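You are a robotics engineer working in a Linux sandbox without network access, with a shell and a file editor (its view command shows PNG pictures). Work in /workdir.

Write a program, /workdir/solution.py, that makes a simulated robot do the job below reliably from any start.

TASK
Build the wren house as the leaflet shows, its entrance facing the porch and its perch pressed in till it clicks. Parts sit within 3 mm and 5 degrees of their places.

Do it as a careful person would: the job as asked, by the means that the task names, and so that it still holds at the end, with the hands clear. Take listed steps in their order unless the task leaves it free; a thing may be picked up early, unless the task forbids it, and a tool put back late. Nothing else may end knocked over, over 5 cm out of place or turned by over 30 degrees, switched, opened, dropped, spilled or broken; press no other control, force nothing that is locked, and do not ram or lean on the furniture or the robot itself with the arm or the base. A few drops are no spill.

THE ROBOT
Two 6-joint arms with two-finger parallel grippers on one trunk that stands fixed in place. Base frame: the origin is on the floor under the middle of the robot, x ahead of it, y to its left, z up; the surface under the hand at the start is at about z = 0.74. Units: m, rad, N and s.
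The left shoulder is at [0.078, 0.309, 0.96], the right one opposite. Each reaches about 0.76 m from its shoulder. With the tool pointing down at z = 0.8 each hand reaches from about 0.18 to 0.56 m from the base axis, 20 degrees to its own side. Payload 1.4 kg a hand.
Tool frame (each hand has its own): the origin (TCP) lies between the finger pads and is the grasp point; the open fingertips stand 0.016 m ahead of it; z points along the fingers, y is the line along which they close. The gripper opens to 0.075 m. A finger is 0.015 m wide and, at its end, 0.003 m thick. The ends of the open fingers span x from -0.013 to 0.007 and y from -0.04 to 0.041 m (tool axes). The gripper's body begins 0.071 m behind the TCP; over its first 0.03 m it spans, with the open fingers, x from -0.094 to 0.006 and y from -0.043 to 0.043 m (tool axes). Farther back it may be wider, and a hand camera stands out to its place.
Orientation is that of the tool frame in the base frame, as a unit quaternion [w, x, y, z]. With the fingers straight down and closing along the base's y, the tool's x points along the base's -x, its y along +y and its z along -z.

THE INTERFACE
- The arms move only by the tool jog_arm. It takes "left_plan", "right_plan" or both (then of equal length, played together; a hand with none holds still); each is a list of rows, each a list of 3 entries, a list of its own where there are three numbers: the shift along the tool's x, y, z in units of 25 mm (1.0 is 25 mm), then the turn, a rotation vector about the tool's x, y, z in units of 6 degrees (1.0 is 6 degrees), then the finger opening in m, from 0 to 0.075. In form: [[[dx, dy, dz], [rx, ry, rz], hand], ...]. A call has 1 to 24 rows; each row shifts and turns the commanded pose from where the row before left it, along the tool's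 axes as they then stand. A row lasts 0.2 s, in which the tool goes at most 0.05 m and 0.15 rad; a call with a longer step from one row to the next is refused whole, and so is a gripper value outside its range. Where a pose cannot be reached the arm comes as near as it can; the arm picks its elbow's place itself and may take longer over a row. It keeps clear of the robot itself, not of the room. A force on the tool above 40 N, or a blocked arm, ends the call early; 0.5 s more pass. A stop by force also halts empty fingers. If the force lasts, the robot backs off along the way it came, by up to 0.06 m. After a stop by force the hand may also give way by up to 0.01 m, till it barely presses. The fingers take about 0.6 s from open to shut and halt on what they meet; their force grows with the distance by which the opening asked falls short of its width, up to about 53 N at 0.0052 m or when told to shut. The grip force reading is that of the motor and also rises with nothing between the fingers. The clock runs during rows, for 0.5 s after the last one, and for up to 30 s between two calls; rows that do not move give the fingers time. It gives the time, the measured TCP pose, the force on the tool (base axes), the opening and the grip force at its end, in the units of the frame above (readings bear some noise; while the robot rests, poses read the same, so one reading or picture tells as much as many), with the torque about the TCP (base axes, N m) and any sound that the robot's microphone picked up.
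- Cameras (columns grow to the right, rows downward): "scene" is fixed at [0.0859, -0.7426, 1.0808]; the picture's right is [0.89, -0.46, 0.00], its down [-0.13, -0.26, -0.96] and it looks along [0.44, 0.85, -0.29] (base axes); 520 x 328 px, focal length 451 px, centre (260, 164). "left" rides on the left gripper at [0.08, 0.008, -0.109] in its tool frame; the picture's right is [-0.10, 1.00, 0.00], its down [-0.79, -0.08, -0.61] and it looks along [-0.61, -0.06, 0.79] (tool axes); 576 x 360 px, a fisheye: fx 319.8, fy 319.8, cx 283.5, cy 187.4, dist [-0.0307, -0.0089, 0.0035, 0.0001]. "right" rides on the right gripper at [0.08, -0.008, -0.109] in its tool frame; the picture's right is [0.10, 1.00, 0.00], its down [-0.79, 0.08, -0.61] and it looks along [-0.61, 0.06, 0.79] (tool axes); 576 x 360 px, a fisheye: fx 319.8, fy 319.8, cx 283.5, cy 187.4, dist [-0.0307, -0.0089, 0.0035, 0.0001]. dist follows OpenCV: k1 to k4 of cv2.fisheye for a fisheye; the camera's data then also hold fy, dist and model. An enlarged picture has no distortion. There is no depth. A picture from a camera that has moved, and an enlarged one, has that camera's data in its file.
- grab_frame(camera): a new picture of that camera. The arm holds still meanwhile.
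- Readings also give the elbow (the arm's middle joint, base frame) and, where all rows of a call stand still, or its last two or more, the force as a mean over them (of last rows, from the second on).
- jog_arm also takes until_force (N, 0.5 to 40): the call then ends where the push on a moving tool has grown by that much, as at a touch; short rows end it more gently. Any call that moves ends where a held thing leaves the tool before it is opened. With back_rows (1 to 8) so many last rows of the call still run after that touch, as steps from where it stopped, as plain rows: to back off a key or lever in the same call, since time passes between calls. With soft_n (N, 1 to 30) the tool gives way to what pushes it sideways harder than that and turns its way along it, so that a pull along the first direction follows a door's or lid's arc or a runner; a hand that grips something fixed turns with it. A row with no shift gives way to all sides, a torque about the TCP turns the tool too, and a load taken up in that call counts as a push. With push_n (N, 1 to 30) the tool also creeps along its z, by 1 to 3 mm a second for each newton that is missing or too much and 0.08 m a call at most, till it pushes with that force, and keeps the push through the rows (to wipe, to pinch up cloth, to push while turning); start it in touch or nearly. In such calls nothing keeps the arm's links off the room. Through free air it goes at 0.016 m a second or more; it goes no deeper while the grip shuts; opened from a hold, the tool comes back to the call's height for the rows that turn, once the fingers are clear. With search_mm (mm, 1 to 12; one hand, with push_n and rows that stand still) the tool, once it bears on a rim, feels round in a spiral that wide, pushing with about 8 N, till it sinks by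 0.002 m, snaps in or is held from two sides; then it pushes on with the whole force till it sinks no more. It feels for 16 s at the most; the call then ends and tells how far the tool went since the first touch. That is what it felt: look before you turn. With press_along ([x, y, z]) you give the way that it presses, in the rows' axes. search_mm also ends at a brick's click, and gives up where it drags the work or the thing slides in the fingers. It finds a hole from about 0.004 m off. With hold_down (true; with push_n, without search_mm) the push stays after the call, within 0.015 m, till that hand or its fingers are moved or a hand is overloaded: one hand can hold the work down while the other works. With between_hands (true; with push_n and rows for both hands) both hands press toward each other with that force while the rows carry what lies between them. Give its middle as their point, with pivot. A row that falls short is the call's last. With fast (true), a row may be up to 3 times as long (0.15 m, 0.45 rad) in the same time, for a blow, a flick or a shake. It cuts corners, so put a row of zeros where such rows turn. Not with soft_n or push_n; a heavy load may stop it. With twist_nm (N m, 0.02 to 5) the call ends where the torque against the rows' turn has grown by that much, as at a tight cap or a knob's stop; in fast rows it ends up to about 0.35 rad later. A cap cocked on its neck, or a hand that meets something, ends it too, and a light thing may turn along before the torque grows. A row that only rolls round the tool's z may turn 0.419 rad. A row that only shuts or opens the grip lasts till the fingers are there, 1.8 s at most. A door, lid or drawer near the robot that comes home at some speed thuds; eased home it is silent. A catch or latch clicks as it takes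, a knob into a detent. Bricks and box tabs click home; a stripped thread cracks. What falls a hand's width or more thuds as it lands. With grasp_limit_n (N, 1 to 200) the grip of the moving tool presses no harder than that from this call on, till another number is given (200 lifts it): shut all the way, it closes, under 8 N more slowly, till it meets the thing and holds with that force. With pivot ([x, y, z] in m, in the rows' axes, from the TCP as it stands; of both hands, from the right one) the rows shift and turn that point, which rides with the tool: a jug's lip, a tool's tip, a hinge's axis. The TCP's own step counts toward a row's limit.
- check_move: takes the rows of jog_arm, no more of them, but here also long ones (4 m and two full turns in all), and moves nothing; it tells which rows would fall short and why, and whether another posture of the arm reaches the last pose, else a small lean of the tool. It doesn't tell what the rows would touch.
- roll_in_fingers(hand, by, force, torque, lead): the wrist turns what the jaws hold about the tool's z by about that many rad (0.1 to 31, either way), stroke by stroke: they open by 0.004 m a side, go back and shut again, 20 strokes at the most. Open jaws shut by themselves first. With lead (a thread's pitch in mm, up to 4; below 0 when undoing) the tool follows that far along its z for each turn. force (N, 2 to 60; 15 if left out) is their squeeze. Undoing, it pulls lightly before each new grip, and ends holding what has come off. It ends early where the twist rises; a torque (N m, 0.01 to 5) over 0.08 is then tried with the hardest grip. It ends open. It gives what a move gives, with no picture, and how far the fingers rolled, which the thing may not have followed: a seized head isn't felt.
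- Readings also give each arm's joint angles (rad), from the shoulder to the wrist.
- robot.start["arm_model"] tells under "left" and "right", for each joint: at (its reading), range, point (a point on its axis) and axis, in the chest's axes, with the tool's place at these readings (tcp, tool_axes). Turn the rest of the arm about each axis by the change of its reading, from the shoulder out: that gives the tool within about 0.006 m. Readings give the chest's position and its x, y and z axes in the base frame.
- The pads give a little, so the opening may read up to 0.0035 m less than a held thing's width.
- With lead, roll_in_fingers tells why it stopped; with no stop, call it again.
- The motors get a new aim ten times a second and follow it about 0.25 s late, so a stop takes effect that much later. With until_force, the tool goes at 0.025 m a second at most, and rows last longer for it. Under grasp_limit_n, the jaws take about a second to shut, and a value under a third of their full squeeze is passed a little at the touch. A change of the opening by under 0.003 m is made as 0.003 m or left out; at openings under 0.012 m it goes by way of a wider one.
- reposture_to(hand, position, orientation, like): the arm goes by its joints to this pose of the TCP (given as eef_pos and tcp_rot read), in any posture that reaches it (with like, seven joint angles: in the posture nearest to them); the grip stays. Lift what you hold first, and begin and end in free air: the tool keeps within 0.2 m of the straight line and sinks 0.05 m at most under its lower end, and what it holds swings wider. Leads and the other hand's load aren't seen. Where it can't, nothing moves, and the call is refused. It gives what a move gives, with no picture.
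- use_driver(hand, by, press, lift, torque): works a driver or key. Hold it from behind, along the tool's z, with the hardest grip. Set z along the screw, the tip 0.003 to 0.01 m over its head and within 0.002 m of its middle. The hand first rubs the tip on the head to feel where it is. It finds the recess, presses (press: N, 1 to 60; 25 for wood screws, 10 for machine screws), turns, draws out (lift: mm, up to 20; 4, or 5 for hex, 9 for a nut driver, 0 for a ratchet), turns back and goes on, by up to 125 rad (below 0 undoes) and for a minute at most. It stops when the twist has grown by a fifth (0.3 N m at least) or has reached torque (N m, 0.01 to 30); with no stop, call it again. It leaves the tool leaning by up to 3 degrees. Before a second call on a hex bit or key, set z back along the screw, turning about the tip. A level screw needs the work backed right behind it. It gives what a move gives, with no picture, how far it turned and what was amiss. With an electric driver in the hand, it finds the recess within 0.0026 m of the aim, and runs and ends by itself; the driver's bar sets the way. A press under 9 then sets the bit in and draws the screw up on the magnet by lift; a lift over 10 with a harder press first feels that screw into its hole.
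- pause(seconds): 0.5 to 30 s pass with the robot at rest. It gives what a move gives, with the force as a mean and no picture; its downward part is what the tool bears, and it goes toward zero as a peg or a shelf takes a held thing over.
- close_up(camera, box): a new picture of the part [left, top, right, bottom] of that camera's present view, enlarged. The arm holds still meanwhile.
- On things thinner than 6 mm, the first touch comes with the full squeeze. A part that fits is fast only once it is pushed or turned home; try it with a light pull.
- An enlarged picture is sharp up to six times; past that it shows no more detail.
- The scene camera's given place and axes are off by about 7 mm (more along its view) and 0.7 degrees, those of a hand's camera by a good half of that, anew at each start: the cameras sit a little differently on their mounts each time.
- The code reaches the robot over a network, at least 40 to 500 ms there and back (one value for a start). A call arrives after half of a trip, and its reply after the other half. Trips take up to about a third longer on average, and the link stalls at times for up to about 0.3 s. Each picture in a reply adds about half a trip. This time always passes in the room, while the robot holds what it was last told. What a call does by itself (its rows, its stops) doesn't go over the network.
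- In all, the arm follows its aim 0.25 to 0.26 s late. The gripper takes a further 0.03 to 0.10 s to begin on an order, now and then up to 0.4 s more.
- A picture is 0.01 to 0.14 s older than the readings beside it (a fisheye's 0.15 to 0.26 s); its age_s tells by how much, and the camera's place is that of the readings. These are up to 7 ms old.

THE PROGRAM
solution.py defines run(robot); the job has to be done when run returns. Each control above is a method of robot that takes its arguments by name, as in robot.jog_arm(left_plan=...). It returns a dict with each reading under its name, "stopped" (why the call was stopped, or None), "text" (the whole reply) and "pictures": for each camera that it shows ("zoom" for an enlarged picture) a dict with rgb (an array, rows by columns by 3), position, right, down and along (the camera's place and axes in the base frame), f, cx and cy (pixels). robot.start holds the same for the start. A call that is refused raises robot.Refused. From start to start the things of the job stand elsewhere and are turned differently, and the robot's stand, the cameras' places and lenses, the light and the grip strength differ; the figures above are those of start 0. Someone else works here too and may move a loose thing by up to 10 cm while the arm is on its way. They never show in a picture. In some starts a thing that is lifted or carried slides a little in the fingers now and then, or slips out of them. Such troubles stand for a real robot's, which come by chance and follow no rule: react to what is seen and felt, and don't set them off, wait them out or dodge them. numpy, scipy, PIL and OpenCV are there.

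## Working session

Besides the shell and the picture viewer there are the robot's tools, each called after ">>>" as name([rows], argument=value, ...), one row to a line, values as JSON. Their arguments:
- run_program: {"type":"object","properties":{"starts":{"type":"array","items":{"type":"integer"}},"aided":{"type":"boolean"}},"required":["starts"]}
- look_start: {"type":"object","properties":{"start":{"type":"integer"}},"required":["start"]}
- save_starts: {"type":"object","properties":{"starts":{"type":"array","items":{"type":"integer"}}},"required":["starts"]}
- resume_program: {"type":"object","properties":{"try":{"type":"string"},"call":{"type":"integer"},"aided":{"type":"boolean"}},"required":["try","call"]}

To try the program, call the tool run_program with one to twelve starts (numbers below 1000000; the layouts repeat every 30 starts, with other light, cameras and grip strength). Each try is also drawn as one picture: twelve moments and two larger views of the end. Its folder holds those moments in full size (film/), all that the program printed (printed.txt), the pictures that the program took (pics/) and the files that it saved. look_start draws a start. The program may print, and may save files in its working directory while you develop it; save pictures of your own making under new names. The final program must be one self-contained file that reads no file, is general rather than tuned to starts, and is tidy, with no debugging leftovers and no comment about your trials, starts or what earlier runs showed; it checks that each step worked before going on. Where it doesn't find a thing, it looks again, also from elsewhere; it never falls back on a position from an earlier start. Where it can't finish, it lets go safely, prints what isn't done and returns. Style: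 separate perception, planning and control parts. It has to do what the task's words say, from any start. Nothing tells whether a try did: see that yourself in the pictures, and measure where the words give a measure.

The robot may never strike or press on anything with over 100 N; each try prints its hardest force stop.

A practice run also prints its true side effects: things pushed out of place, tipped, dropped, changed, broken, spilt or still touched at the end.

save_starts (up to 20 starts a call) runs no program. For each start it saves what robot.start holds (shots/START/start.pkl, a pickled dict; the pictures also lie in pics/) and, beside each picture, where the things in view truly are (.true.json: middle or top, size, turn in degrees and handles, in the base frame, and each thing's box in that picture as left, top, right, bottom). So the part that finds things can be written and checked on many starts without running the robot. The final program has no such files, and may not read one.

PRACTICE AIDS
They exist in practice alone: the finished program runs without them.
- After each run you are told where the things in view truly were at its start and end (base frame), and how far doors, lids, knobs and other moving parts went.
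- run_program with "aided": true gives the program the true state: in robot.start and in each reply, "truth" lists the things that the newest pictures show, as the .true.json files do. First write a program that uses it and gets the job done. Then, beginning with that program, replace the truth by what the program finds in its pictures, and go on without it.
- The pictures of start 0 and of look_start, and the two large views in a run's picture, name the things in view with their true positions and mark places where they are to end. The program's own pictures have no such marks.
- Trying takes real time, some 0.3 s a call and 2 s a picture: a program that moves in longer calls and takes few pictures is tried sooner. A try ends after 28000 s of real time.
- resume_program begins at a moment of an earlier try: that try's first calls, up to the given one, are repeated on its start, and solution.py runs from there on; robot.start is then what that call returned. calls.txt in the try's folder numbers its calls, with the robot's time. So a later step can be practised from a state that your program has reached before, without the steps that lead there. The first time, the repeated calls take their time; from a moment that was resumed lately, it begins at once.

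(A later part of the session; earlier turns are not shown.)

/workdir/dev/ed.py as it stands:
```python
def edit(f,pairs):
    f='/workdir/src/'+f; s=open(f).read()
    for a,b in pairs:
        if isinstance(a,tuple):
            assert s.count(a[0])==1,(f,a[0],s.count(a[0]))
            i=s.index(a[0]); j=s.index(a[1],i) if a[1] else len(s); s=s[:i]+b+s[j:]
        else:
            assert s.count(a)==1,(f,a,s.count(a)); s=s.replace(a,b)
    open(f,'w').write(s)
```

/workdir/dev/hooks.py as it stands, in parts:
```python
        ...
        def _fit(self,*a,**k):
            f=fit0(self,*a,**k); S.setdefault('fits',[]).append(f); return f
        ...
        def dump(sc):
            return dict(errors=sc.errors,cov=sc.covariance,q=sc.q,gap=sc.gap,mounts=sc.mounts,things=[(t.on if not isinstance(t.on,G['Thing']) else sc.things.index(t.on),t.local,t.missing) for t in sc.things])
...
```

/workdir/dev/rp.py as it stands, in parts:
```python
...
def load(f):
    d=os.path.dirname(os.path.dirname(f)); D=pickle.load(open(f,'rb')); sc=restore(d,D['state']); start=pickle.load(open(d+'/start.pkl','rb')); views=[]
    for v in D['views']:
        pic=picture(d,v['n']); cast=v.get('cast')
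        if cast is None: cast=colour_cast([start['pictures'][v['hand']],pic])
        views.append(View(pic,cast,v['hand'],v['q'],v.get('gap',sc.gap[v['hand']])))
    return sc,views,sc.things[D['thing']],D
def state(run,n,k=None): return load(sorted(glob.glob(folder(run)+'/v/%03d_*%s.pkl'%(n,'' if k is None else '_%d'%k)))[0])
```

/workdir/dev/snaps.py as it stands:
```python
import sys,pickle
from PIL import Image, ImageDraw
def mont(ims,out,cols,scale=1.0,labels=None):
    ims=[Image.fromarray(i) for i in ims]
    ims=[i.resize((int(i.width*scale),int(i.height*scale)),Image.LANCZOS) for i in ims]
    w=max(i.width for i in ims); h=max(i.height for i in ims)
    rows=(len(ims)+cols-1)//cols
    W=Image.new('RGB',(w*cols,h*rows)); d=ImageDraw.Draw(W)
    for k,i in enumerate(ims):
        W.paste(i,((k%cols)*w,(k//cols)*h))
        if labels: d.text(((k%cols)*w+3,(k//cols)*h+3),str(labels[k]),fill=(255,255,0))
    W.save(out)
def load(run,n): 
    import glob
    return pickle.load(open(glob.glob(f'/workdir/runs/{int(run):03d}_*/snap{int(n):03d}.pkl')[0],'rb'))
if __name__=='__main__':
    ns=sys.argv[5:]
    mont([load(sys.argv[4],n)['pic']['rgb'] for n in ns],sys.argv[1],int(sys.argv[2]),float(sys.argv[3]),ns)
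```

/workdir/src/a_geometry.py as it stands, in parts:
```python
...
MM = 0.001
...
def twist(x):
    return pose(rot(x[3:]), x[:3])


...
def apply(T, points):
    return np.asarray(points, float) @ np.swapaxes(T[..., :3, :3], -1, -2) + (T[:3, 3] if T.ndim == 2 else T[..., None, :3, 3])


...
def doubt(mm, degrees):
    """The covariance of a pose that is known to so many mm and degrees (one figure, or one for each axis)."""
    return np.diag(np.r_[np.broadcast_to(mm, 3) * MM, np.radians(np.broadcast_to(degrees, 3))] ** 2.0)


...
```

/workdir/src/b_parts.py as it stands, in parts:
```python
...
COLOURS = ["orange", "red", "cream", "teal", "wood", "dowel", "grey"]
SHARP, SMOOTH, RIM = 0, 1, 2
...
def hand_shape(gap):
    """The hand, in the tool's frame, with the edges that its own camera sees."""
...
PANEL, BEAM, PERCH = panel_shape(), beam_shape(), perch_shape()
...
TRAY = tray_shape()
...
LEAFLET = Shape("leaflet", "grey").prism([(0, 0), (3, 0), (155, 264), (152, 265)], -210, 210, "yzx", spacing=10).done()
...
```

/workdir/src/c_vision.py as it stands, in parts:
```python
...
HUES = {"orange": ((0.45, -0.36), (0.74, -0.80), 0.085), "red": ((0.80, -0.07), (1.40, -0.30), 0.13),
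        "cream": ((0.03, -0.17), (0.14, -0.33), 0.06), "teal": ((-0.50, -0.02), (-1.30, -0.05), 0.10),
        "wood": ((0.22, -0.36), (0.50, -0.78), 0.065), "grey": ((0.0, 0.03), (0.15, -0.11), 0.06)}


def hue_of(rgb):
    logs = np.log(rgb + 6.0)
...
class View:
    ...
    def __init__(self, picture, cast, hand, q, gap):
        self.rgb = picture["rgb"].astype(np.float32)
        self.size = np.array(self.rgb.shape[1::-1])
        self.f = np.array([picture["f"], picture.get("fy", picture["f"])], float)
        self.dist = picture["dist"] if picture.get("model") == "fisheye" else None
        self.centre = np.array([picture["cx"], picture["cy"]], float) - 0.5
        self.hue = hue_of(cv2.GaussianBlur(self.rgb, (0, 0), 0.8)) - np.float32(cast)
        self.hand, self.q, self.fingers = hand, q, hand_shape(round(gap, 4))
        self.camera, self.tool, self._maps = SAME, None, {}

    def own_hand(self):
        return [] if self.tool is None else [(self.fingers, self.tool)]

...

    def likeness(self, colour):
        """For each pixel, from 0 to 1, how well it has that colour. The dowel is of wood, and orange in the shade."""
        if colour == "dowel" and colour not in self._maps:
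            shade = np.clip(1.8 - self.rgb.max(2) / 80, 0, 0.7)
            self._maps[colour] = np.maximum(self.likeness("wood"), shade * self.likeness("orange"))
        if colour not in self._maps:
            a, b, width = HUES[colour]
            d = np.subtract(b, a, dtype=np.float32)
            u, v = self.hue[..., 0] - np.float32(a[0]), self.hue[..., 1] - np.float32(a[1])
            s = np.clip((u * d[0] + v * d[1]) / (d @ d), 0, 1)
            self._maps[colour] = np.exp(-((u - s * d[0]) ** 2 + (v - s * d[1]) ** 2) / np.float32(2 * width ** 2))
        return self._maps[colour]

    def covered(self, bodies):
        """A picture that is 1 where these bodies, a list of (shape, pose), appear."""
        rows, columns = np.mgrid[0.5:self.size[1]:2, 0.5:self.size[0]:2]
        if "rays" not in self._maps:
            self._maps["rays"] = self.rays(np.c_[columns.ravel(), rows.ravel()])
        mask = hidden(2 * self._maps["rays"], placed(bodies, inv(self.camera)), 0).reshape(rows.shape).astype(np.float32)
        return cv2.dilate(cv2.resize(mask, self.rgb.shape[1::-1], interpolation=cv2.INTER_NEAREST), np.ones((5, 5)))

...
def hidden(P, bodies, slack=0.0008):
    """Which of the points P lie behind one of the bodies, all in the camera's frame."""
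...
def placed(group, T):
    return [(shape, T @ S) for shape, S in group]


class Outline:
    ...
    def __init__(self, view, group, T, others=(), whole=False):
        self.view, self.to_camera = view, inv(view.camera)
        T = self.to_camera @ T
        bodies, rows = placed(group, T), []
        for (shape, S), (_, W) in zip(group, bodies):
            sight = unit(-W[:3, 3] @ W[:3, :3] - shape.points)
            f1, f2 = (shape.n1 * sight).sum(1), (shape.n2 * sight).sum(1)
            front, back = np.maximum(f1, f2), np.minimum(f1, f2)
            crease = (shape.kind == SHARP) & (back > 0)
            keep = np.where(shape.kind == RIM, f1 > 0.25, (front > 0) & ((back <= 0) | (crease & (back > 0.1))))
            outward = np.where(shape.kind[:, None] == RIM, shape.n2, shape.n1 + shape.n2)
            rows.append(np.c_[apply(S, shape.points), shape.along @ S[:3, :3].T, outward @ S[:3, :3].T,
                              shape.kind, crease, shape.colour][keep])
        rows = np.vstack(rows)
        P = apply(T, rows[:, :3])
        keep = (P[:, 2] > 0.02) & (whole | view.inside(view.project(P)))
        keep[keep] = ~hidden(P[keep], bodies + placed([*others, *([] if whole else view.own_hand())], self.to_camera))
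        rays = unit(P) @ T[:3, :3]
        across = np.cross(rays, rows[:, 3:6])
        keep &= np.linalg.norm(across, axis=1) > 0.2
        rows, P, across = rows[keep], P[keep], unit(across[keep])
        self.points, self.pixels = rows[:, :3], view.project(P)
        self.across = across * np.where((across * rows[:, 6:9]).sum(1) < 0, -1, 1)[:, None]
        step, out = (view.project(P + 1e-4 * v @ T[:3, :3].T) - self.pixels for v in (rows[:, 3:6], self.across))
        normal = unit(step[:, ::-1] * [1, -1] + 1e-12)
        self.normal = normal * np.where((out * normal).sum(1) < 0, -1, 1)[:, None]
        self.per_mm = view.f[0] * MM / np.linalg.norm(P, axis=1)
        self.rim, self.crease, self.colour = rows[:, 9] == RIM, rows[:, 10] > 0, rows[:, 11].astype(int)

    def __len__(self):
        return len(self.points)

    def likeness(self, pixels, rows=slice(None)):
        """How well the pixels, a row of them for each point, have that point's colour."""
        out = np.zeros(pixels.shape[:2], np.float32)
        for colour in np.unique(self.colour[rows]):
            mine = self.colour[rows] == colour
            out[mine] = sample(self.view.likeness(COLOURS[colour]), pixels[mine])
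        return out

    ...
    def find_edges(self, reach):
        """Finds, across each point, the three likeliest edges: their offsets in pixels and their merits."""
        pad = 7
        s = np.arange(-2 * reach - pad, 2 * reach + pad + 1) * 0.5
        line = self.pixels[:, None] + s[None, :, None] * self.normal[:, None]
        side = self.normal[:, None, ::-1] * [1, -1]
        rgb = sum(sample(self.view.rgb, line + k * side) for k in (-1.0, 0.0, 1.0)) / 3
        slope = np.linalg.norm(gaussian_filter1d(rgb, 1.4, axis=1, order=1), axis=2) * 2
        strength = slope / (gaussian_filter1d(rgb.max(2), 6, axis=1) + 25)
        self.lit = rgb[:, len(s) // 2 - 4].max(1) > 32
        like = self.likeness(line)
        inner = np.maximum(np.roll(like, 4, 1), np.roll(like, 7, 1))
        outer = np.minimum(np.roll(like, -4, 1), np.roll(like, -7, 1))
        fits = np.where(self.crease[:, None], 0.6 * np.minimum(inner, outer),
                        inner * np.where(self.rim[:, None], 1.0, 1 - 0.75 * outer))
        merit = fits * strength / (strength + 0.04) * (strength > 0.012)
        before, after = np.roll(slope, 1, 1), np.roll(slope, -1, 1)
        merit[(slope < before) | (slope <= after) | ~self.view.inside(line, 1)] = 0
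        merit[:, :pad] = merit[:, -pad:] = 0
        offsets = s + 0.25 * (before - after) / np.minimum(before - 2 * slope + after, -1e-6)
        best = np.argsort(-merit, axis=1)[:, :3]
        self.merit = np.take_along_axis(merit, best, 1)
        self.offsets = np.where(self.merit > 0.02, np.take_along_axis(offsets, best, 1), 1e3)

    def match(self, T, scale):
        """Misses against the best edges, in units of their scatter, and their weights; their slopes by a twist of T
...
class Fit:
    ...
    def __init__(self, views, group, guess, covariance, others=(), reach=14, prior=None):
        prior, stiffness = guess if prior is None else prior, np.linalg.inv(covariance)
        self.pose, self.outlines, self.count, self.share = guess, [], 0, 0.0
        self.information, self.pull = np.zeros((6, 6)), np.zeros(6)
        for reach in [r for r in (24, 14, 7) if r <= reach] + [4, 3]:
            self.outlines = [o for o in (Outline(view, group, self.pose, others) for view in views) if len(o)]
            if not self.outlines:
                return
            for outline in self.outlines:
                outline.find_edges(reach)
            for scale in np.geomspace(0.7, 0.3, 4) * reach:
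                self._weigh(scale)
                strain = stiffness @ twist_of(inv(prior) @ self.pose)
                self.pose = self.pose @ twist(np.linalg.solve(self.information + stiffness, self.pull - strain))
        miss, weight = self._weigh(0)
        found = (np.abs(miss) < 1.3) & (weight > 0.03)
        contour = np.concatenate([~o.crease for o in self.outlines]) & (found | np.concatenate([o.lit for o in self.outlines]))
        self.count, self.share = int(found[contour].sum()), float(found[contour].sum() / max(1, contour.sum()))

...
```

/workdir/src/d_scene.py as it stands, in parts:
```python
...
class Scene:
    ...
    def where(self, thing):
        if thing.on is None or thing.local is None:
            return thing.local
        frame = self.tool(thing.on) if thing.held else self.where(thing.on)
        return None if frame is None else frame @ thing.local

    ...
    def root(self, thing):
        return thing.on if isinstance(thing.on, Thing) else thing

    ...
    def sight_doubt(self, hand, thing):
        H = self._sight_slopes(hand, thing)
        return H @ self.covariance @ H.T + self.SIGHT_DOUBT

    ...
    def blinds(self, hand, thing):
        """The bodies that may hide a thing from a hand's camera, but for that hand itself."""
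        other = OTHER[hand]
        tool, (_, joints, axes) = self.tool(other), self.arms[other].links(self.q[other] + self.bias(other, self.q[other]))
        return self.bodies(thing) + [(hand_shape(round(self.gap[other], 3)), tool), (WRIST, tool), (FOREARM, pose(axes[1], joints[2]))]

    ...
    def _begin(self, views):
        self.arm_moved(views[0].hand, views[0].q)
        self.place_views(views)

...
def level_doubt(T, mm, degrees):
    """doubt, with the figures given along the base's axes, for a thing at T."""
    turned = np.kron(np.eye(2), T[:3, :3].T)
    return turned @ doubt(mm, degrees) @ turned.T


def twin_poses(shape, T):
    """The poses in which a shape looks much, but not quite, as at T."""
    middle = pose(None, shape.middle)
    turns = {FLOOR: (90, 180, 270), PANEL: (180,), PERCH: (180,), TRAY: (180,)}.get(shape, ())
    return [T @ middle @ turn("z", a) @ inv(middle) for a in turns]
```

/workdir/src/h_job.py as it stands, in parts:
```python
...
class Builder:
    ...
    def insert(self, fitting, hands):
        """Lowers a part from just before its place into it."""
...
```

```bash
cd /workdir; for s in 139 182 130 132; do echo "== $s"; sed 's/  */ /g' runs/030_start$s/log.txt | sed -n '/FETCH perch/,/ PRESS/p' | grep -v "^ [lr] p\|rack\|tray\|sight floor\|WITHDRAW" | cut -c1-110; done; grep -h "search perch" runs/030*/log.txt | head -0
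```

```text
== 139
 344.2 #222 FETCH perch
 344.2 #222 TAKE perch grip[ -7. 0. 11.6 0. 180. 0. ]
!! the perch is not seen where it should be
 351.2 #226 FIND perch
 v078r search perch FAIL 0.91/29 
 v079r search perch ok 0.72/23 [-78.3 0.6 16.8 16.4 89.1 -17.4] s-1
 v081r search perch ok 0.66/67 [-78.1 0.3 16.8 16.7 89. -17.8] s-1
 v082r sight perch ok 0.85/87 [-0. 0.3 -0.4 1.3 0. 0. ] s2
 359.8 #236 FETCH perch
 359.8 #236 TAKE perch grip[-24.8 -2.7 -10.1 -14.2 44.7 -5.9]
 v083r sight perch ok 0.78/93 [ -27.8 1.7 -1.3 0.5 1.1 -179.8] s45106
 365.8 #240 FETCH perch
 365.8 #240 TAKE perch grip[ -9.9 5.9 10.1 142.1 -13.9 -51.7]
 v084r sight perch ok 0.66/84 [-0. -0.4 0.2 0.2 0.1 0. ] s0
 v085r sight perch ok 0.64/79 [ 0.7 -0.3 -0.7 0.4 0.2 0.1] s4
 378.8 #249 DELIVER perch
 378.8 #249 LAY_DOWN perch 
 v086r sight perch ok 0.62/63 [-0.6 0.7 0.9 0. 1.3 -0.5] s1
 388.0 #254 RELEASE perch
 v088r sight perch ok 0.83/123 [-0.1 -2.2 1.7 -0.1 -1.1 0.6] s1
 390.7 #257 FETCH perch
 390.7 #257 TAKE perch grip[-22.8 5.9 10.2 144.9 11.1 41.6]
 v089r sight perch ok 0.99/133 [-30. 1.3 -0.6 1.8 1.6 179.4] s35141
 398.0 #262 FETCH perch
 398.0 #262 TAKE perch grip[ -23.6 -5.7 9.9 -143.2 12.8 -47.9]
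 v090r sight perch ok 0.98/131 [-1.8 3.8 2.4 0.5 0.1 -0. ] s9
 v091r sight perch ok 0.92/125 [ 0.9 0.6 0.8 0.1 0.1 -0.2] s11
 416.0 #275 DELIVER perch
 v093r sight perch ok 0.99/79 [-0.4 0.2 -0.3 0. 0.3 0.1] s0
 424.4 #279 WATCH left perch
 v095l sight perch ok 0.94/79 [-0.2 0.1 -0.1 0. 0.5 0.3] s0
 v097r sight perch ok 0.99/79 [-0.1 -0. 0. 0. -0.1 -0.1] s0
 433.6 #286 PRESS 
== 182
 447.7 #277 FETCH perch
 447.7 #277 TAKE perch grip[-25.7 -2.5 -9.4 -14. 51.7 -6.8]
 v091r sight perch ok 0.86/85 [ -26.5 0.2 0.4 1.4 -1.4 -179.9] s18515
 459.0 #281 FETCH perch
 459.0 #281 TAKE perch grip[ 0.1 -0. 11.7 -169.1 0. 61.6]
 v092r sight perch ok 0.73/93 [ 1. -0.4 -1.1 0.4 0.6 0.3] s0
 v093r sight perch ok 0.75/96 [ 0.2 0. -0.3 -0.3 -0.2 0. ] s0
 474.1 #290 DELIVER perch
 474.1 #290 LAY_DOWN perch 
 v094r sight perch ok 0.67/64 [ 0.7 -0.7 -0.4 -0.2 0.5 -0.2] s2
 483.9 #295 RELEASE perch
 v096r sight perch ok 0.88/130 [ 0.7 2. 0. -0.1 -1.1 0.2] s1
 487.5 #298 FETCH perch
 487.5 #298 TAKE perch grip[-22.8 0. 11.8 173. -0. 49.6]
 v097r sight perch ok 1.00/134 [-28.2 1.9 0.3 1.7 0.1 179.8] s112916
 494.7 #302 FETCH perch
 494.7 #302 TAKE perch grip[-23.6 0. 11.4 170.7 -0. 57.1]
 v098r sight perch ok 1.00/134 [ 1.5 1.2 0.7 0.1 -0.1 0.1] s2
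 v099r sight perch ok 0.99/133 [ 0.1 -0. -0.1 -0. 0. -0. ] s0
 513.3 #313 DELIVER perch
 v101r sight perch ok 1.00/79 [-0.4 -0.1 -0.8 -0. 0.6 -0. ] s0
 522.1 #317 WATCH left perch
 v103l sight perch ok 1.00/68 [-0.2 0.3 0.6 0. 0.3 -0.1] s1
 v105r sight perch ok 1.00/80 [ 0.1 -0. -0.2 -0. -0.2 -0. ] s1
 532.1 #324 PRESS 
== 130
 309.2 #212 FETCH perch
 309.2 #212 TAKE perch grip[-21.8 0. 12.2 175.4 -0. 40.5]
!! the perch is not seen where it should be
 317.5 #216 FIND perch
 v074r search perch ok 0.85/111 [-85.6 -7.1 0. -0. 0. 172. ] s-1
 v075r sight perch ok 0.78/118 [ -28.2 -0.4 0. -0. 0. -179.3] s27270
 322.1 #221 FETCH perch
 322.1 #221 TAKE perch grip[-17. 0. 11.6 0. 180. 0. ]
!! the perch is not seen where it should be
 332.9 #225 FIND perch
 v078l search perch ok 0.74/111 [ 1.2 17.4 0. 0. -0. -173.8] s-1
 v079l sight perch ok 0.74/111 [ 0.1 -0.5 0. 0. 0. -0.8] s2
 336.9 #230 FETCH perch
 336.9 #230 TAKE perch grip[-21.8 0. 12.2 175.4 -0. 40.5]
!! the perch is not seen where it should be
 342.1 #233 FIND perch
 v082l search perch ok 0.73/109 [-10.4 1.2 -0. -0. -0. 2. ] s-1
 v083l sight perch FAIL 0.71/94 
 v085l search perch ok 0.71/96 [ 38.5 10.8 0. -0. 0. 175.8] s-1
 v086l sight perch FAIL 0.63/95 
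 v087l search perch ok 0.85/86 [ -24.3 -0.1 -0. 0. 0. -179.2] s-1
 v088l sight perch FAIL 0.74/97 
 v089r search perch ok 0.76/92 [-228.2 -109.2 9. 0. 0. 91.8] s-1
 v090r sight perch ok 0.91/135 [-0.1 0.1 -0. -0. 0. 1.5] s2
 363.2 #250 FETCH perch
 363.2 #250 TAKE perch grip[ -29. -0. 11.6 -180. 0. 0. ]
 v091r sight perch ok 1.00/142 [ 2.3 0.1 -0. 0. -0.3 0.3] s4
 v092r sight perch ok 0.99/139 [ 0.6 0. -0.1 0. -0.1 0.1] s1
 373.7 #258 DELIVER perch
 373.7 #258 LAY_DOWN perch 
 v093r sight perch ok 0.99/122 [ 0.9 0.2 -0.1 0. -0.6 0.1] s0
 382.4 #263 RELEASE perch
 v095r sight perch ok 1.00/150 [ 0.7 -1. 1.6 -0.2 1. 0.2] s1
 384.7 #266 FETCH perch
 384.7 #266 TAKE perch grip[-22.8 0. 11.8 173. -0. 49.6]
 v096r sight perch ok 1.00/135 [ 0.3 -0.6 0.9 -0.3 -0.7 0.1] s1
 v097r sight perch ok 1.00/131 [-0. 0.1 0.2 -0.1 -0.2 0.1] s1
 397.7 #277 DELIVER perch
 v099r sight perch ok 1.00/77 [-0.3 0. 0.3 0. -0.7 -0. ] s0
 407.0 #281 WATCH left perch
 v101l sight perch ok 0.96/68 [-0.4 0.1 0.4 -0. -0.6 0. ] s1
 v103r sight perch ok 1.00/77 [ 0.2 0. -0. 0. -0.2 -0.1] s1
 414.6 #287 PRESS 
== 132
 337.8 #217 FETCH perch
!! no grip on the perch leads to its place
 337.8 #217 FIND perch
 v076r search perch ok 0.89/64 [ -1.1 203.4 9. -0. -0. 72.1] s-1
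 v077r sight perch ok 1.00/84 [-1. -0.2 -0. 0. 0. -0.2] s1
 349.9 #223 FETCH perch
 349.9 #223 TAKE perch grip[-20.8 0. 12.7 0. 160. 0. ]
 v078r sight perch ok 0.95/122 [-0.3 0.9 -0.2 0.1 0. -0.1] s1
 v079r sight perch ok 1.00/121 [ 0.3 0.5 0.2 0. -0. 0. ] s1
 363.6 #231 DELIVER perch
 363.6 #231 LAY_DOWN perch 
 v080r sight perch ok 0.91/69 [-0.2 0.2 0. 0. 0.6 0.1] s0
 371.6 #236 RELEASE perch
 v082r sight perch ok 0.99/123 [-1.3 12.6 -0.9 0.5 1.7 0.8] s17
 374.4 #239 FETCH perch
 374.4 #239 TAKE perch grip[-21.8 3.2 11.8 161.1 4.9 37.2]
 v083l sight perch ok 1.00/145 [-0.4 -0.1 -1. 0.8 -0.4 -0.3] s1
 v084l sight perch ok 1.00/143 [ 0.6 0.3 -0.4 0. -0.1 0.1] s2
 397.7 #251 DELIVER perch
 v086l sight perch ok 0.95/52 [ 0.8 0.2 -0. 0. -0.7 0.3] s0
 414.5 #256 WATCH right perch
 v090l sight perch ok 0.85/47 [-0.1 -0. -0.1 -0. -0. 0. ] s0
 424.7 #263 PRESS 
```

```bash
cd /workdir/dev; python - <<'E'
import cv2,glob,numpy as np
from snaps import mont
ims=[];names=[]
for s,ns in (('139',(77,79,82,83,85)),('182',(91,93,96)),('130',(73,74,75,76,78,83,88))):
    for n in ns:
        im=cv2.imread('/workdir/runs/030_start%s/v/%03d.jpg'%(s,n))[...,::-1]
        if im.shape[1]>im.shape[0]*1.2: im=im[:,108:468]
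        ims.append(cv2.resize(im,(380,380),interpolation=cv2.INTER_AREA)); names.append('%s:%d'%(s,n))
mont(ims,'/tmp/m.png',5,1.0,names)
E
```

```text
(no output)
```

View /tmp/m.png

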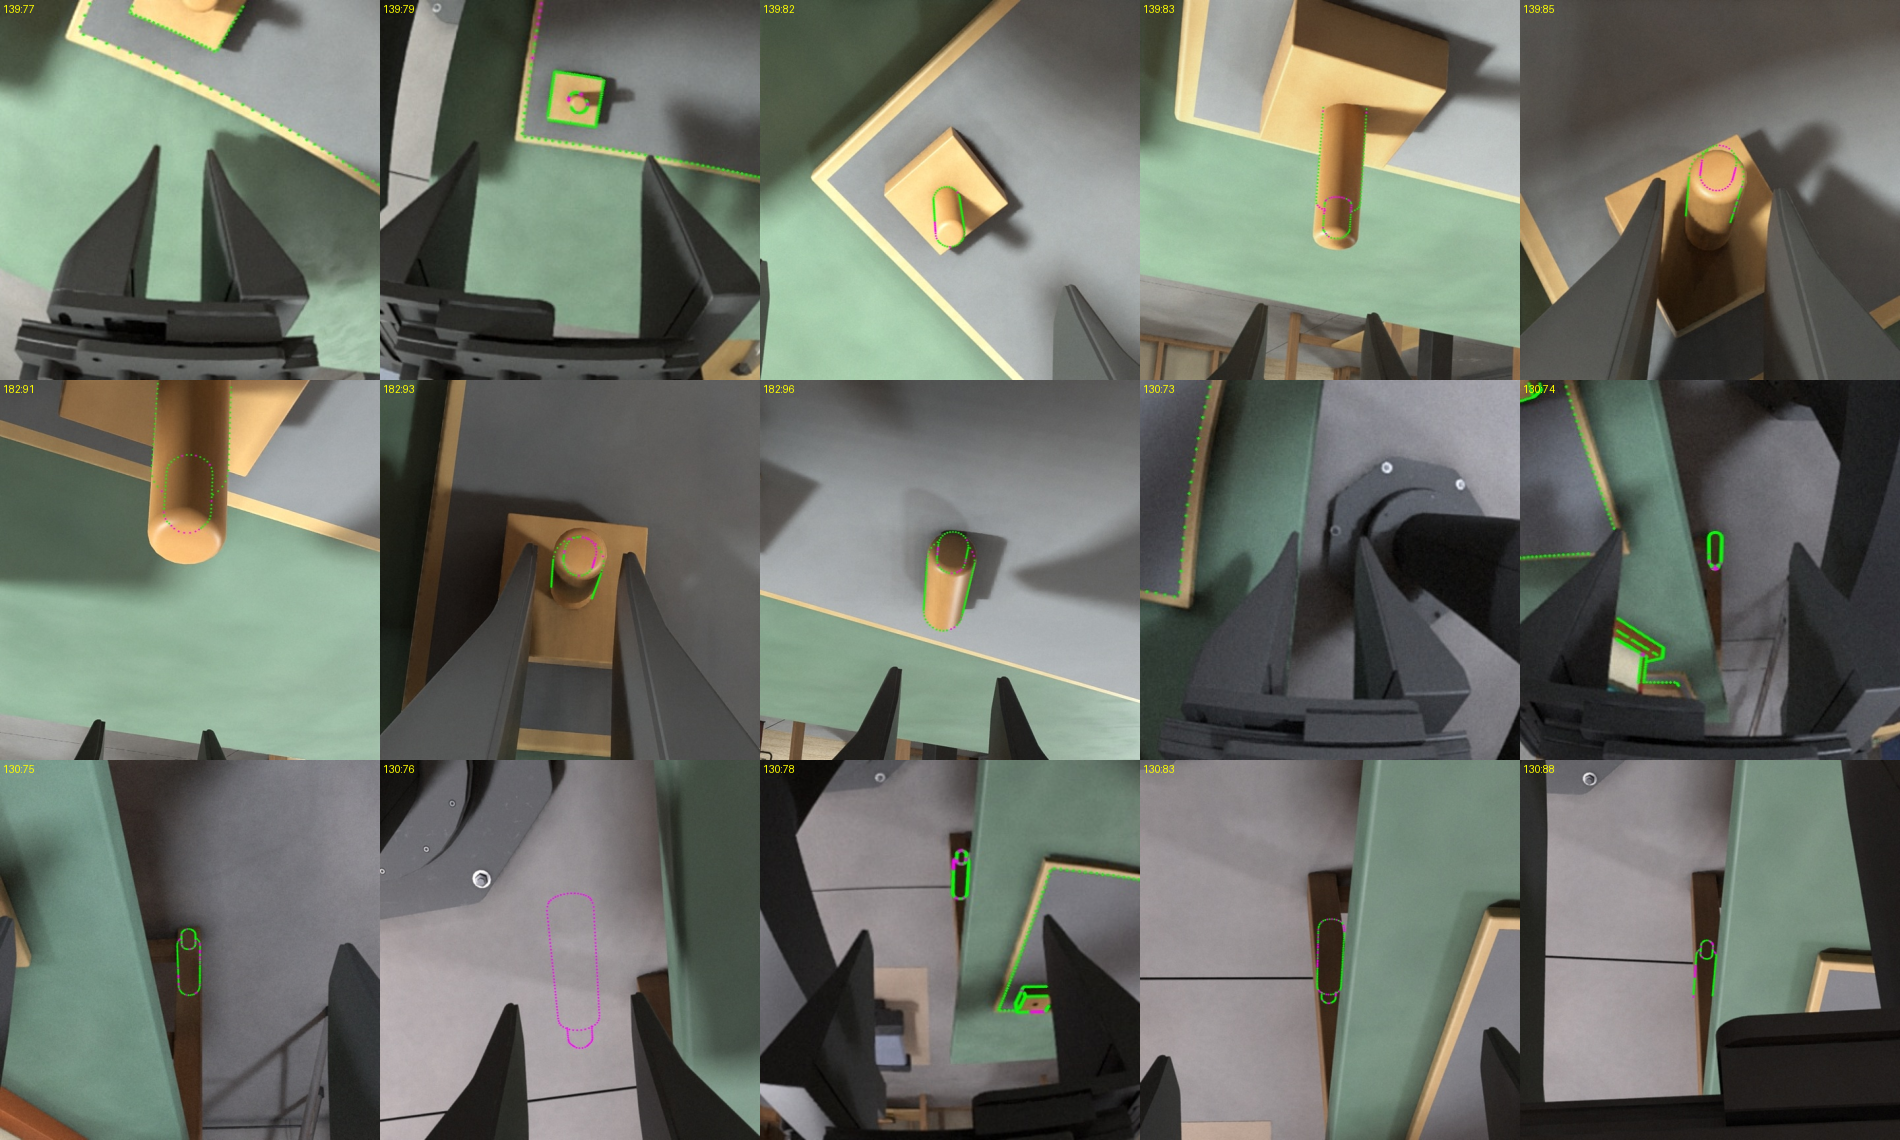

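```bash
cd /workdir/dev; cat dbg.py | head -20; cat > corpus.py <<'E'
"""Corpus of (pickle, true pose) from the logs: sightings that were accepted without surprise."""
import glob,re,pickle,sys
rows=[]
for d in sorted(glob.glob('/workdir/runs/030*')):
    last=''
    for l in open(d+'/log.txt'):
        l=re.sub(' +',' ',l.strip())
        if re.match(r'[\d.]+ #',l): last=l.split()[2]
        m=re.match(r'v(\d+)(\w) sight (.*) ok ([\d.]+)/(\d+) *\[(.*)\] s(\d+)',l)
        if m and int(m[7])<12 and last not in('SURVEY',) and m[3] not in ('tray',):
            n=int(m[1]); s=d[-3:]
            if (s=='126' and 23<=n<=45) or (s=='129' and 23<=n<=26) or (s=='139' and 83<=n<=88) or (s=='182' and (91<=n<=96 or 69<=n<=70)) or (s=='130' and 73<=n<=88) or (s=='126' and 98<=n<=99) or (s=='142' and n>45): continue
            k={'floor':[0],'rack':[1],'wall':[4,5],'entrance gable':[6],'plain gable':[7],'roof panel':[8,9],'ridge beam':[10],'perch':[11]}[m[3]]
            f=[g for j in k for g in glob.glob('%s/v/%03d_sight_%d.pkl'%(d,n,j))]
            if f: rows.append((f[0],m[3],last,float(m[4]),int(m[5])))
pickle.dump(rows,open('/tmp/corpus.pkl','wb'))
import collections; print(collections.Counter(r[1] for r in rows))
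E
python corpus.py; python - <<'E'
import sys; sys.path.insert(0,'/workdir/dev')
from rp import *
for run,n in (('030_start129',24),('030_start129',29),('030_start126',25),('030_start130',75),('030_start139',83),('030_start182',64),('030_start145',40),('030_start153',40),('030_start147',41)):
    sc,views,th,D=state(run,n); v=views[0]
    g=np.linalg.norm(gaussian_filter1d(cv2.blur(v.rgb,(1,3)),0.8,axis=1,order=1),axis=2)
    b=v.rgb.max(2)
    print(run,n,v.size,'median slope %.2f'%np.median(g),[ '%.2f'%np.median(g[(b>lo)&(b<hi)]) for lo,hi in ((0,30),(30,60),(60,120),(120,200),(200,256))])
sc,views,th,D=state('030_start129',24); v=views[0]; print(v.size, v.cast)
for p in ((270,290),(220,330),(330,320)):
    x,y=(np.array(p)*v.size[0]/480).astype(int); print(v.rgb[y,x],v.hue[y,x],v.likeness('cream')[y,x])
sc,views,th,D=state('030_start129',29); v=views[0]
for p in ((228,150),(235,260),(255,250)):
    x,y=(np.array(p)*v.size[0]/480).astype(int); print(v.rgb[y,x],v.hue[y,x],v.likeness('cream')[y,x])
E
```

```text
import sys; sys.path.insert(0,'/workdir/src'); sys.path.insert(0,'/workdir/dev')
import cv2,numpy as np,pickle,glob,time,snaps
from a_geometry import *
np.set_printoptions(precision=2,suppress=True,linewidth=200)
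def draw(view,fits,scale=1.0):
    im=cv2.resize(np.clip(view.rgb,0,255).astype(np.uint8),None,fx=scale,fy=scale,interpolation=cv2.INTER_CUBIC)
    for f in fits:
        if f is None: continue
        for o in f.outlines:
            if o.view is not view: continue
            miss,w,_=o.match(f.pose,0)
            px=view.project(apply(o.to_camera@f.pose,o.points))
            for p,m,ww,c in zip(px,miss,w,o.crease):
                ok=abs(m)<1.3 and ww>0.03
                if c and not ok: continue
                cv2.circle(im,tuple(np.round(((p+0.5)*scale-0.5)*16).astype(int)),12,(0,255,0) if ok else (255,0,255),-1,cv2.LINE_AA,4)
    return im
def mmdeg(x): return np.r_[x[:3]*1e3,np.degrees(x[3:])]
Counter({'floor': 725, 'roof panel': 199, 'wall': 168, 'perch': 106, 'ridge beam': 97, 'plain gable': 83, 'entrance gable': 76, 'rack': 13})
030_start129 24 [576 576] median slope 0.77 ['1.73', '0.77', '0.66', '1.30', '0.74']
030_start129 29 [576 576] median slope 1.35 ['nan', '1.25', '1.35', '1.34', '1.40']
030_start126 25 [576 360] median slope 1.70 ['1.43', '1.67', '1.76', '1.82', '1.74']
030_start130 75 [576 576] median slope 1.48 ['2.85', '1.46', '1.68', '1.38', '2.52']
030_start139 83 [576 576] median slope 1.11 ['1.59', '1.28', '1.29', '1.02', '1.38']
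030_start182 64 [576 360] median slope 1.58 ['1.08', '1.19', '1.73', '4.30', '2.49']
030_start145 40 [576 360] median slope 1.57 ['1.54', '1.37', '1.62', '1.81', '1.58']
030_start153 40 [576 360] median slope 1.27 ['2.39', '1.82', '1.22', '1.48', '0.95']
030_start147 41 [576 576] median slope 0.82 ['1.44', '1.28', '0.72', '0.81', '1.32']
numpy/_core/fromnumeric.py:3860: RuntimeWarning: Mean of empty slice.
  return _methods._mean(a, axis=axis, dtype=dtype,
numpy/_core/_methods.py:144: RuntimeWarning: invalid value encountered in divide
  ret = ret.dtype.type(ret / rcount)
Traceback (most recent call last):
  File "<stdin>", line 8, in <module>
AttributeError: 'View' object has no attribute 'cast'
```

```bash
cd /workdir/dev; python - <<'E'
import sys; sys.path.insert(0,'/workdir/dev')
from rp import *
for n,ps in ((24,((270,290),(220,330),(330,320))),(29,((228,150),(235,260),(255,250)))):
  sc,views,th,D=state('030_start129',n); v=views[0]
  for p in ps:
    x,y=(np.array(p)*v.size[0]/480).astype(int); print(v.rgb[y,x],v.hue[y,x],v.likeness('cream')[y,x],D['views'][0]['cast'])
# hue statistics inside each truly fitted part, by brightness
import collections
rows=pickle.load(open('/tmp/corpus.pkl','rb')); rng=np.random.default_rng(0); acc=collections.defaultdict(list)
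for f,name,last,sh,cnt in rows:
    if name in('floor','rack') or sh<0.7 or rng.random()>0.5: continue
    sc,views,th,D=load(f); sc._begin(views); v=views[0]
    T=sc.where(th); m=cv2.erode(v.covered([(th.shape,T)]),np.ones((17,17)))*(1-v.covered(v.own_hand()+[b for b in sc.blinds(v.hand,th) if b[0].main_colour=='grey' and b[0] not in (TRAY,LEAFLET)]))
    ys,xs=np.nonzero(m)
    if len(ys)>50:
        k=rng.choice(len(ys),50); acc[th.shape.main_colour].append(np.c_[v.rgb[ys[k],xs[k]].max(1),v.hue[ys[k],xs[k]],v.likeness(th.shape.main_colour)[ys[k],xs[k]]])
for c,a in acc.items():
    a=np.vstack(a)
    for lo,hi in ((0,25),(25,45),(45,80),(80,150),(150,230),(230,250),(250,256)):
        b=a[(a[:,0]>=lo)&(a[:,0]<hi)]
        if len(b)>20: print(c,lo,hi,len(b),'hue',np.percentile(b[:,1],[15,50,85]),np.percentile(b[:,2],[15,50,85]),'like',np.percentile(b[:,3],[15,50]))
E
```

```text
[229. 231. 214.] [-0.03 -0.03] 0.03847349 [ 0.02 -0.04]
[228. 230. 219.] [-0.03 -0.  ] 0.013448817 [ 0.02 -0.04]
[228. 229. 211.] [-0.03 -0.04] 0.05233137 [ 0.02 -0.04]
[255. 255. 232.] [-0.03 -0.07] 0.13473311 [ 0.03 -0.03]
[255. 255. 249.] [-0.03  0.01] 0.007914446 [ 0.03 -0.03]
[158. 129.  89.] [ 0.14 -0.31] 0.99019825 [ 0.03 -0.03]
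red 0 25 35 hue [0.48 0.69 0.78] [-0.3  -0.2  -0.09] like [0.01 0.43]
red 25 45 33 hue [0.41 0.61 1.03] [-0.52 -0.39 -0.2 ] like [0.   0.01]
red 45 80 156 hue [0.44 1.   1.08] [-0.39 -0.27 -0.18] like [0.   0.65]
red 80 150 1189 hue [0.77 1.03 1.1 ] [-0.28 -0.16 -0.13] like [0.38 0.97]
red 150 230 1926 hue [0.7  1.03 1.09] [-0.17 -0.13 -0.06] like [0.72 0.97]
red 230 250 371 hue [0.56 0.72 1.04] [-0.15 -0.06 -0.05] like [0.17 0.85]
red 250 256 90 hue [0.13 0.57 0.71] [-0.29 -0.05 -0.04] like [0.  0.2]
cream 0 25 41 hue [0.14 0.21 0.26] [-0.37 -0.31 -0.26] like [0.09 0.4 ]
cream 25 45 105 hue [0.06 0.12 0.2 ] [-0.35 -0.26 -0.16] like [0.44 0.81]
cream 45 80 241 hue [0.06 0.19 0.86] [-0.33 -0.27 -0.15] like [0.   0.49]
cream 80 150 1096 hue [0.09 0.16 0.83] [-0.32 -0.26 -0.21] like [0.   0.82]
cream 150 230 1417 hue [0.05 0.07 0.11] [-0.22 -0.2  -0.16] like [0.62 0.97]
cream 230 250 693 hue [-0.    0.04  0.07] [-0.2  -0.17 -0.06] like [0.13 0.96]
cream 250 256 557 hue [-0.03  0.    0.04] [-0.17 -0.1  -0.01] like [0.03 0.36]
teal 0 25 43 hue [-0.82 -0.57 -0.3 ] [-0.16 -0.09 -0.04] like [0.12 0.81]
teal 25 45 252 hue [-0.73 -0.62 -0.51] [-0.12 -0.08 -0.04] like [0.52 0.84]
teal 45 80 963 hue [-0.73 -0.63 -0.52] [-0.07 -0.04 -0.03] like [0.86 0.98]
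teal 80 150 2195 hue [-0.79 -0.68 -0.55] [-0.04 -0.02 -0.01] like [0.97 0.99]
teal 150 230 1119 hue [-0.77 -0.64 -0.5 ] [-0.02 -0.02 -0.01] like [0.98 0.99]
teal 230 250 27 hue [-0.46 -0.39 -0.38] [-0.01  0.    0.  ] like [0.48 0.54]
orange 25 45 47 hue [0.67 0.76 0.83] [-0.68 -0.61 -0.49] like [0.06 0.31]
orange 45 80 334 hue [0.55 0.63 0.69] [-0.66 -0.57 -0.41] like [0.6  0.87]
orange 80 150 930 hue [0.5  0.58 0.63] [-0.61 -0.49 -0.35] like [0.75 0.93]
orange 150 230 1306 hue [0.5  0.55 0.6 ] [-0.61 -0.53 -0.39] like [0.9  0.97]
orange 230 250 22 hue [0.49 0.52 0.54] [-0.63 -0.57 -0.5 ] like [0.73 0.79]
dowel 0 25 394 hue [0.34 0.52 0.9 ] [-0.39 -0.25 -0.12] like [0.   0.04]
dowel 25 45 179 hue [0.36 0.52 0.92] [-0.61 -0.49 -0.35] like [0.   0.45]
dowel 45 80 386 hue [0.34 0.44 0.58] [-0.62 -0.53 -0.38] like [0.37 0.58]
dowel 80 150 892 hue [0.33 0.37 0.44] [-0.55 -0.5  -0.42] like [0.38 0.67]
dowel 150 230 902 hue [0.26 0.31 0.34] [-0.52 -0.48 -0.35] like [0.7  0.97]
dowel 230 250 133 hue [0.18 0.24 0.29] [-0.48 -0.36 -0.22] like [0.08 0.9 ]
dowel 250 256 114 hue [0.05 0.13 0.23] [-0.45 -0.31 -0.17] like [0.   0.29]
```

```bash
cd /workdir/dev; cp -r ../src src_030; python - <<'E'
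from ed import edit
edit('c_vision.py',[
('''"grey": ((0.0, 0.03), (0.15, -0.11), 0.06)}
''','''"grey": ((0.0, 0.03), (0.15, -0.11), 0.06)}
GLARES = {"cream": (-0.03, 0.0), "wood": (0.05, -0.3), "red": (0.55, -0.05)}
CFG = dict(grain=2.0, floor=0.005, backed=True, glare=True)
'''),
('''        self.hand, self.q, self.fingers = hand, q, hand_shape(round(gap, 4))
''','''        self.grain = np.median(np.linalg.norm(gaussian_filter1d(cv2.blur(self.rgb, (1, 3))[::8], 0.8, axis=1, order=1), axis=2))
        self.hand, self.q, self.fingers = hand, q, hand_shape(round(gap, 4))
'''),
(('''        if colour not in self._maps:
            a, b, width = HUES''','''        return self._maps[colour]'''),
'''        if colour not in self._maps:
            light, dark, width = HUES[colour]
            self._maps[colour] = self._near_hues(light, dark, width)
            if colour in GLARES and CFG['glare']:
                glare = np.clip(self.rgb.max(2) / 20 - 10, 0, 1)
                self._maps[colour] = np.maximum(self._maps[colour], glare * self._near_hues(light, GLARES[colour], width))
'''),
('''    def likeness(self, colour):
        """For each pixel''','''    def _near_hues(self, a, b, width):
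        d = np.subtract(b, a, dtype=np.float32)
        u, v = self.hue[..., 0] - np.float32(a[0]), self.hue[..., 1] - np.float32(a[1])
        s = np.clip((u * d[0] + v * d[1]) / (d @ d), 0, 1)
        return np.exp(-((u - s * d[0]) ** 2 + (v - s * d[1]) ** 2) / np.float32(2 * width ** 2))

    def likeness(self, colour):
        """For each pixel'''),
('''        strength = slope / (gaussian''','''        strength = np.maximum(slope - CFG['grain'] * self.view.grain, 0) / (gaussian'''),
('(strength > 0.012)',"(strength > CFG['floor'])"),
('''        self.rim, self.crease, self.colour = rows[:, 9] == RIM, rows[:, 10] > 0, rows[:, 11].astype(int)
''','''        self.rim, self.crease, self.colour = rows[:, 9] == RIM, rows[:, 10] > 0, rows[:, 11].astype(int)
        self.faint = self.crease.copy()
        beyond = 3 * apply(T, self.points + MM * self.across)
        for colour in np.unique(self.colour) if CFG['backed'] else ():
            mine = (self.colour == colour) & ~self.crease & ~self.rim
            self.faint[mine] = hidden(beyond[mine], [body for body in bodies + around if KIN.get(body[0].main_colour, body[0].main_colour) == KIN.get(COLOURS[colour], COLOURS[colour])])
'''),
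('''        keep[keep] = ~hidden(P[keep], bodies + placed([*others, *([] if whole else view.own_hand())], self.to_camera))
''','''        around = placed([*others, *([] if whole else view.own_hand())], self.to_camera)
        keep[keep] = ~hidden(P[keep], bodies + around)
'''),
('''        contour = np.concatenate([~o.crease for o in self.outlines]) & (found | np.concatenate([o.lit for o in self.outlines]))
''','''        self.dbg = dict(miss=miss, weight=weight, **{k: np.concatenate([getattr(o, k) for o in self.outlines]) for k in ('crease', 'faint', 'lit', 'rim')})
        contour = np.concatenate([~o.crease for o in self.outlines]) & (found | np.concatenate([o.lit for o in self.outlines]))
'''),
('CFG = dict(','KIN = {"dowel": "wood"}\nCFG = dict('),
])
E
cat > t_share.py <<'E'
from rp import *
import c_vision,sys
cfg=eval(sys.argv[1]); c_vision.CFG.update(cfg)
rows=pickle.load(open('/tmp/corpus.pkl','rb')); rng=np.random.default_rng(0); out=[]
for f,name,last,sh,cnt in rows:
    if rng.random()>(0.15 if name=='floor' else 0.6): continue
    sc,views,th,D=load(f); th=sc.root(th); sc._begin(views); hand=views[0].hand; T=sc.where(th)
    cov=sc.sight_doubt(hand,th)+(doubt(1.5, 1) if th.held else level_doubt(T, (2, 2, 0.3), (0.2, 0.2, 1.5)))
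    true=sc._fit(views,th,T,cov); r2=np.random.default_rng(len(out))
    if not hasattr(true,'dbg'): continue
    gs=twin_poses(th.shape,T)[:1]+[T@twist(r2.normal(size=6)*([.012]*3+[.12]*3)) for _ in range(3)]
    fs=[sc._fit(views,th,G,cov+doubt(3,3)) for G in gs]
    def far(F):
        a,b=(apply(X,th.shape.skin) for X in (F.pose,true.pose))
        return np.linalg.norm(a-b,axis=1).max()>0.007 if th.shape is not PERCH else np.linalg.norm(apply(F.pose,[(0,0,0),(-.036,0,0)])-apply(true.pose,[(0,0,0),(-.036,0,0)]),axis=1).max()>0.006
    out.append((f,name,th.on==hand,true.dbg,[F.dbg for F in fs if hasattr(F,'dbg') and far(F)]))
pickle.dump(out,open(sys.argv[2],'wb'))
E
(python t_share.py "dict(grain=0,floor=0.012,glare=False)" /tmp/sh0.pkl; python t_share.py "dict(grain=3,floor=0.002)" /tmp/sh3.pkl) & time python t_share.py "dict(grain=2,floor=0.005)" /tmp/sh2.pkl; wait
```

```text
real	1m47.351s
user	1m44.830s
sys	0m1.752s
```

```bash
cd /workdir/dev; cat > an_share.py <<'E'
import pickle,numpy as np,sys
def share(d,mode):
    found=(abs(d['miss'])<1.3)&(d['weight']>0.03)
    if mode=='old': c=~d['crease']&(found|d['lit'])
    if mode=='faint': c=~d['crease']&(found|(d['lit']&~d['faint']))
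    if mode=='skip': c=~d['faint']&(found|d['lit'])
    return found[c].sum()/max(1,c.sum()),found[c].sum()
for f in sys.argv[1:]:
  out=pickle.load(open(f,'rb'))
  for mode in ('old','faint','skip'):
    s=''
    for name in ('floor','wall','gable','roof panel','ridge beam','perch'):
        rows=[r for r in out if name in r[1] and not (r[2] and name in('wall','gable'))]
        t=np.array([share(r[3],mode)[0] for r in rows]); fa=np.array([share(d,mode)[0] for r in rows for d in r[4] if share(d,mode)[1]>40])
        s+=' | %s %.2f %.2f/%.2f %.2f'%(name[:4],*np.percentile(t,[5,25]),*np.percentile(fa,[90,99]))
    print(f[-7:-4],mode.ljust(5),s)
E
python an_share.py /tmp/sh0.pkl /tmp/sh2.pkl /tmp/sh3.pkl
```

```text
sh0 old    | floo 0.66 0.80/0.50 0.63 | wall 0.88 0.95/0.72 0.89 | gabl 0.84 0.91/0.61 0.88 | roof 0.76 0.88/0.78 0.88 | ridg 0.79 0.92/0.72 0.81 | perc 0.84 0.97/0.89 0.98
sh0 faint  | floo 0.71 0.82/0.50 0.63 | wall 0.88 0.96/0.72 0.89 | gabl 0.86 0.91/0.69 0.95 | roof 0.80 0.94/0.86 0.94 | ridg 0.82 0.93/0.72 0.82 | perc 0.88 0.98/0.91 0.99
sh0 skip   | floo 0.69 0.81/0.50 0.63 | wall 0.88 0.96/0.71 0.88 | gabl 0.84 0.90/0.70 0.92 | roof 0.76 0.93/0.85 0.93 | ridg 0.81 0.93/0.73 0.81 | perc 0.87 0.98/0.90 0.99
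sh2 old    | floo 0.62 0.80/0.46 0.62 | wall 0.92 0.98/0.74 0.90 | gabl 0.85 0.91/0.58 0.88 | roof 0.74 0.86/0.73 0.79 | ridg 0.76 0.90/0.70 0.78 | perc 0.82 0.96/0.80 0.95
sh2 faint  | floo 0.70 0.81/0.47 0.63 | wall 0.92 0.98/0.74 0.90 | gabl 0.87 0.92/0.67 0.95 | roof 0.80 0.94/0.83 0.90 | ridg 0.80 0.92/0.71 0.81 | perc 0.85 0.97/0.85 0.95
sh2 skip   | floo 0.66 0.80/0.46 0.63 | wall 0.92 0.98/0.73 0.89 | gabl 0.87 0.91/0.69 0.91 | roof 0.77 0.93/0.81 0.89 | ridg 0.80 0.92/0.70 0.79 | perc 0.85 0.97/0.84 0.95
sh3 old    | floo 0.61 0.77/0.46 0.62 | wall 0.92 0.98/0.71 0.89 | gabl 0.85 0.91/0.56 0.89 | roof 0.74 0.85/0.71 0.78 | ridg 0.76 0.89/0.69 0.77 | perc 0.82 0.95/0.81 0.94
sh3 faint  | floo 0.69 0.81/0.48 0.64 | wall 0.92 0.98/0.71 0.89 | gabl 0.87 0.92/0.66 0.95 | roof 0.79 0.93/0.82 0.89 | ridg 0.80 0.91/0.70 0.81 | perc 0.84 0.96/0.88 0.95
sh3 skip   | floo 0.66 0.80/0.47 0.63 | wall 0.92 0.98/0.71 0.88 | gabl 0.86 0.90/0.70 0.92 | roof 0.77 0.93/0.81 0.89 | ridg 0.80 0.91/0.69 0.79 | perc 0.84 0.95/0.87 0.95
```

```bash
cd /workdir/dev; cp src_030/c_vision.py ../src/c_vision.py; python - <<'E'
from ed import edit
edit('c_vision.py',[
('''"grey": ((0.0, 0.03), (0.15, -0.11), 0.06)}
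''','''"grey": ((0.0, 0.03), (0.15, -0.11), 0.06)}
GLARES = {"cream": (-0.03, 0.0), "wood": (0.05, -0.3), "red": (0.55, -0.05)}  # what overexposure makes of them
'''),
('''        self.hand, self.q, self.fingers = hand, q, hand_shape(round(gap, 4))
''','''        slopes = gaussian_filter1d(cv2.blur(self.rgb, (1, 3))[::8], 0.8, axis=1, order=1)
        self.grain = np.median(np.linalg.norm(slopes, axis=2))
        self.hand, self.q, self.fingers = hand, q, hand_shape(round(gap, 4))
'''),
(('''        if colour not in self._maps:
            a, b, width = HUES''','''        return self._maps[colour]'''),
'''        if colour not in self._maps:
            light, dark, width = HUES[colour]
            self._maps[colour] = self._near_hues(light, dark, width)
            if colour in GLARES:
                glare = np.clip(self.rgb.max(2) / 20 - 10, 0, 1) * self._near_hues(light, GLARES[colour], width)
                self._maps[colour] = np.maximum(self._maps[colour], glare)
'''),
('''    def likeness(self, colour):
        """For each pixel''','''    def _near_hues(self, a, b, width):
        d = np.subtract(b, a, dtype=np.float32)
        u, v = self.hue[..., 0] - np.float32(a[0]), self.hue[..., 1] - np.float32(a[1])
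        s = np.clip((u * d[0] + v * d[1]) / (d @ d), 0, 1)
        return np.exp(-((u - s * d[0]) ** 2 + (v - s * d[1]) ** 2) / np.float32(2 * width ** 2))

    def likeness(self, colour):
        """For each pixel'''),
('''        strength = slope / (gaussian''','''        strength = np.maximum(slope - 2 * self.view.grain, 0) / (gaussian'''),
('(strength > 0.012)',"(strength > 0.005)"),
])
E
cd /workdir; sed 's/  */ /g' runs/030_start142/log.txt | grep -B8 -A6 "slipped" | cut -c1-260; grep -l "slipped" runs/*/log.txt; grep -h "slipped" runs/*/log.txt | sort | uniq -c; ls runs | wc -l; ls runs/030_start142 runs/030_start142/film; du -sh runs; df -h /workdir | tail -1
```

```text
 l p[536.2 419.2 877.7] lag[ 0.7 -0.2 2.2 0.1 0.1 -0.4] F[ 3.6 -0.1 -0.7] gap 34.1 
 l p[537.8 418. 881.7] lag[-0.6 1.3 -1.9 -0.3 -0.1 0. ] F[-1.2 -0.2 -0.5] gap 34.1 
 l p[537.5 418.8 880.6] lag[ 0.2 1.1 -0.7 -0.1 0.1 0. ] F[ 0.4 -0.2 1.1] gap 34.1 
 l p[537.3 419.1 880.1] lag[ 0.3 -0.2 0.4 0.2 0.1 0. ] F[-3. -0.2 -0.1] gap 9.1 
 178.3 #112 WITHDRAW left
 l p[535. 418.7 907.7] lag[-0.3 -2.5 4.4 0.2 -0. 0. ] F[-0.3 0.5 -1.9] gap 9.1 
 179.8 #113 DELIVER entrance gable
 l p[ 481.1 278. 1070.5] lag[ -62.4 139. -167.6 6.7 -22.2 17.4] F[-0.2 0.3 0.1] gap 0.0 stopped in row 15 (left hand): the held thing left the tool; the comma heard: thud
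!! the entrance gable slipped out of the fingers
 186.6 #114 WITHDRAW left
 186.6 #114 WITHDRAW right
 186.6 #114 FIND entrance gable
 v038l sight rack ok 0.95/35 [ 0.6 2. 0.3 0.2 -0.1 -0. ] s1
 v038l sight tray ok 0.93/63 [-0.4 0.6 -0.1 0. 0. 0.1] s1
 l p[452.3 337.8 877.5] lag[-1. -0.6 -0.5 0.2 -0.2 0.1] F[ 1.1 -0.5 0.1] gap 0.0 
runs/022_start105/log.txt
runs/022_start106/log.txt
runs/030_start142/log.txt
      1 !! the entrance gable slipped out of the fingers
      1 !! the ridge beam slipped out of the fingers
      2 !! the roof panel slipped out of the fingers
88
runs/030_start142:
calls.txt
end.pkl
film
film.png
log.txt
pics
printed.txt
solution.py
start.pkl
v

runs/030_start142/film:
00_0s.png
01_41s.png
02_99s.png
03_138s.png
04_196s.png
05_317s.png
06_440s.png
07_674s.png
08_790s.png
09_931s.png
10_1152s.png
11_1350s.png
4.2G	runs
/dev/vda        252G  6.7G   75G   9% /
```

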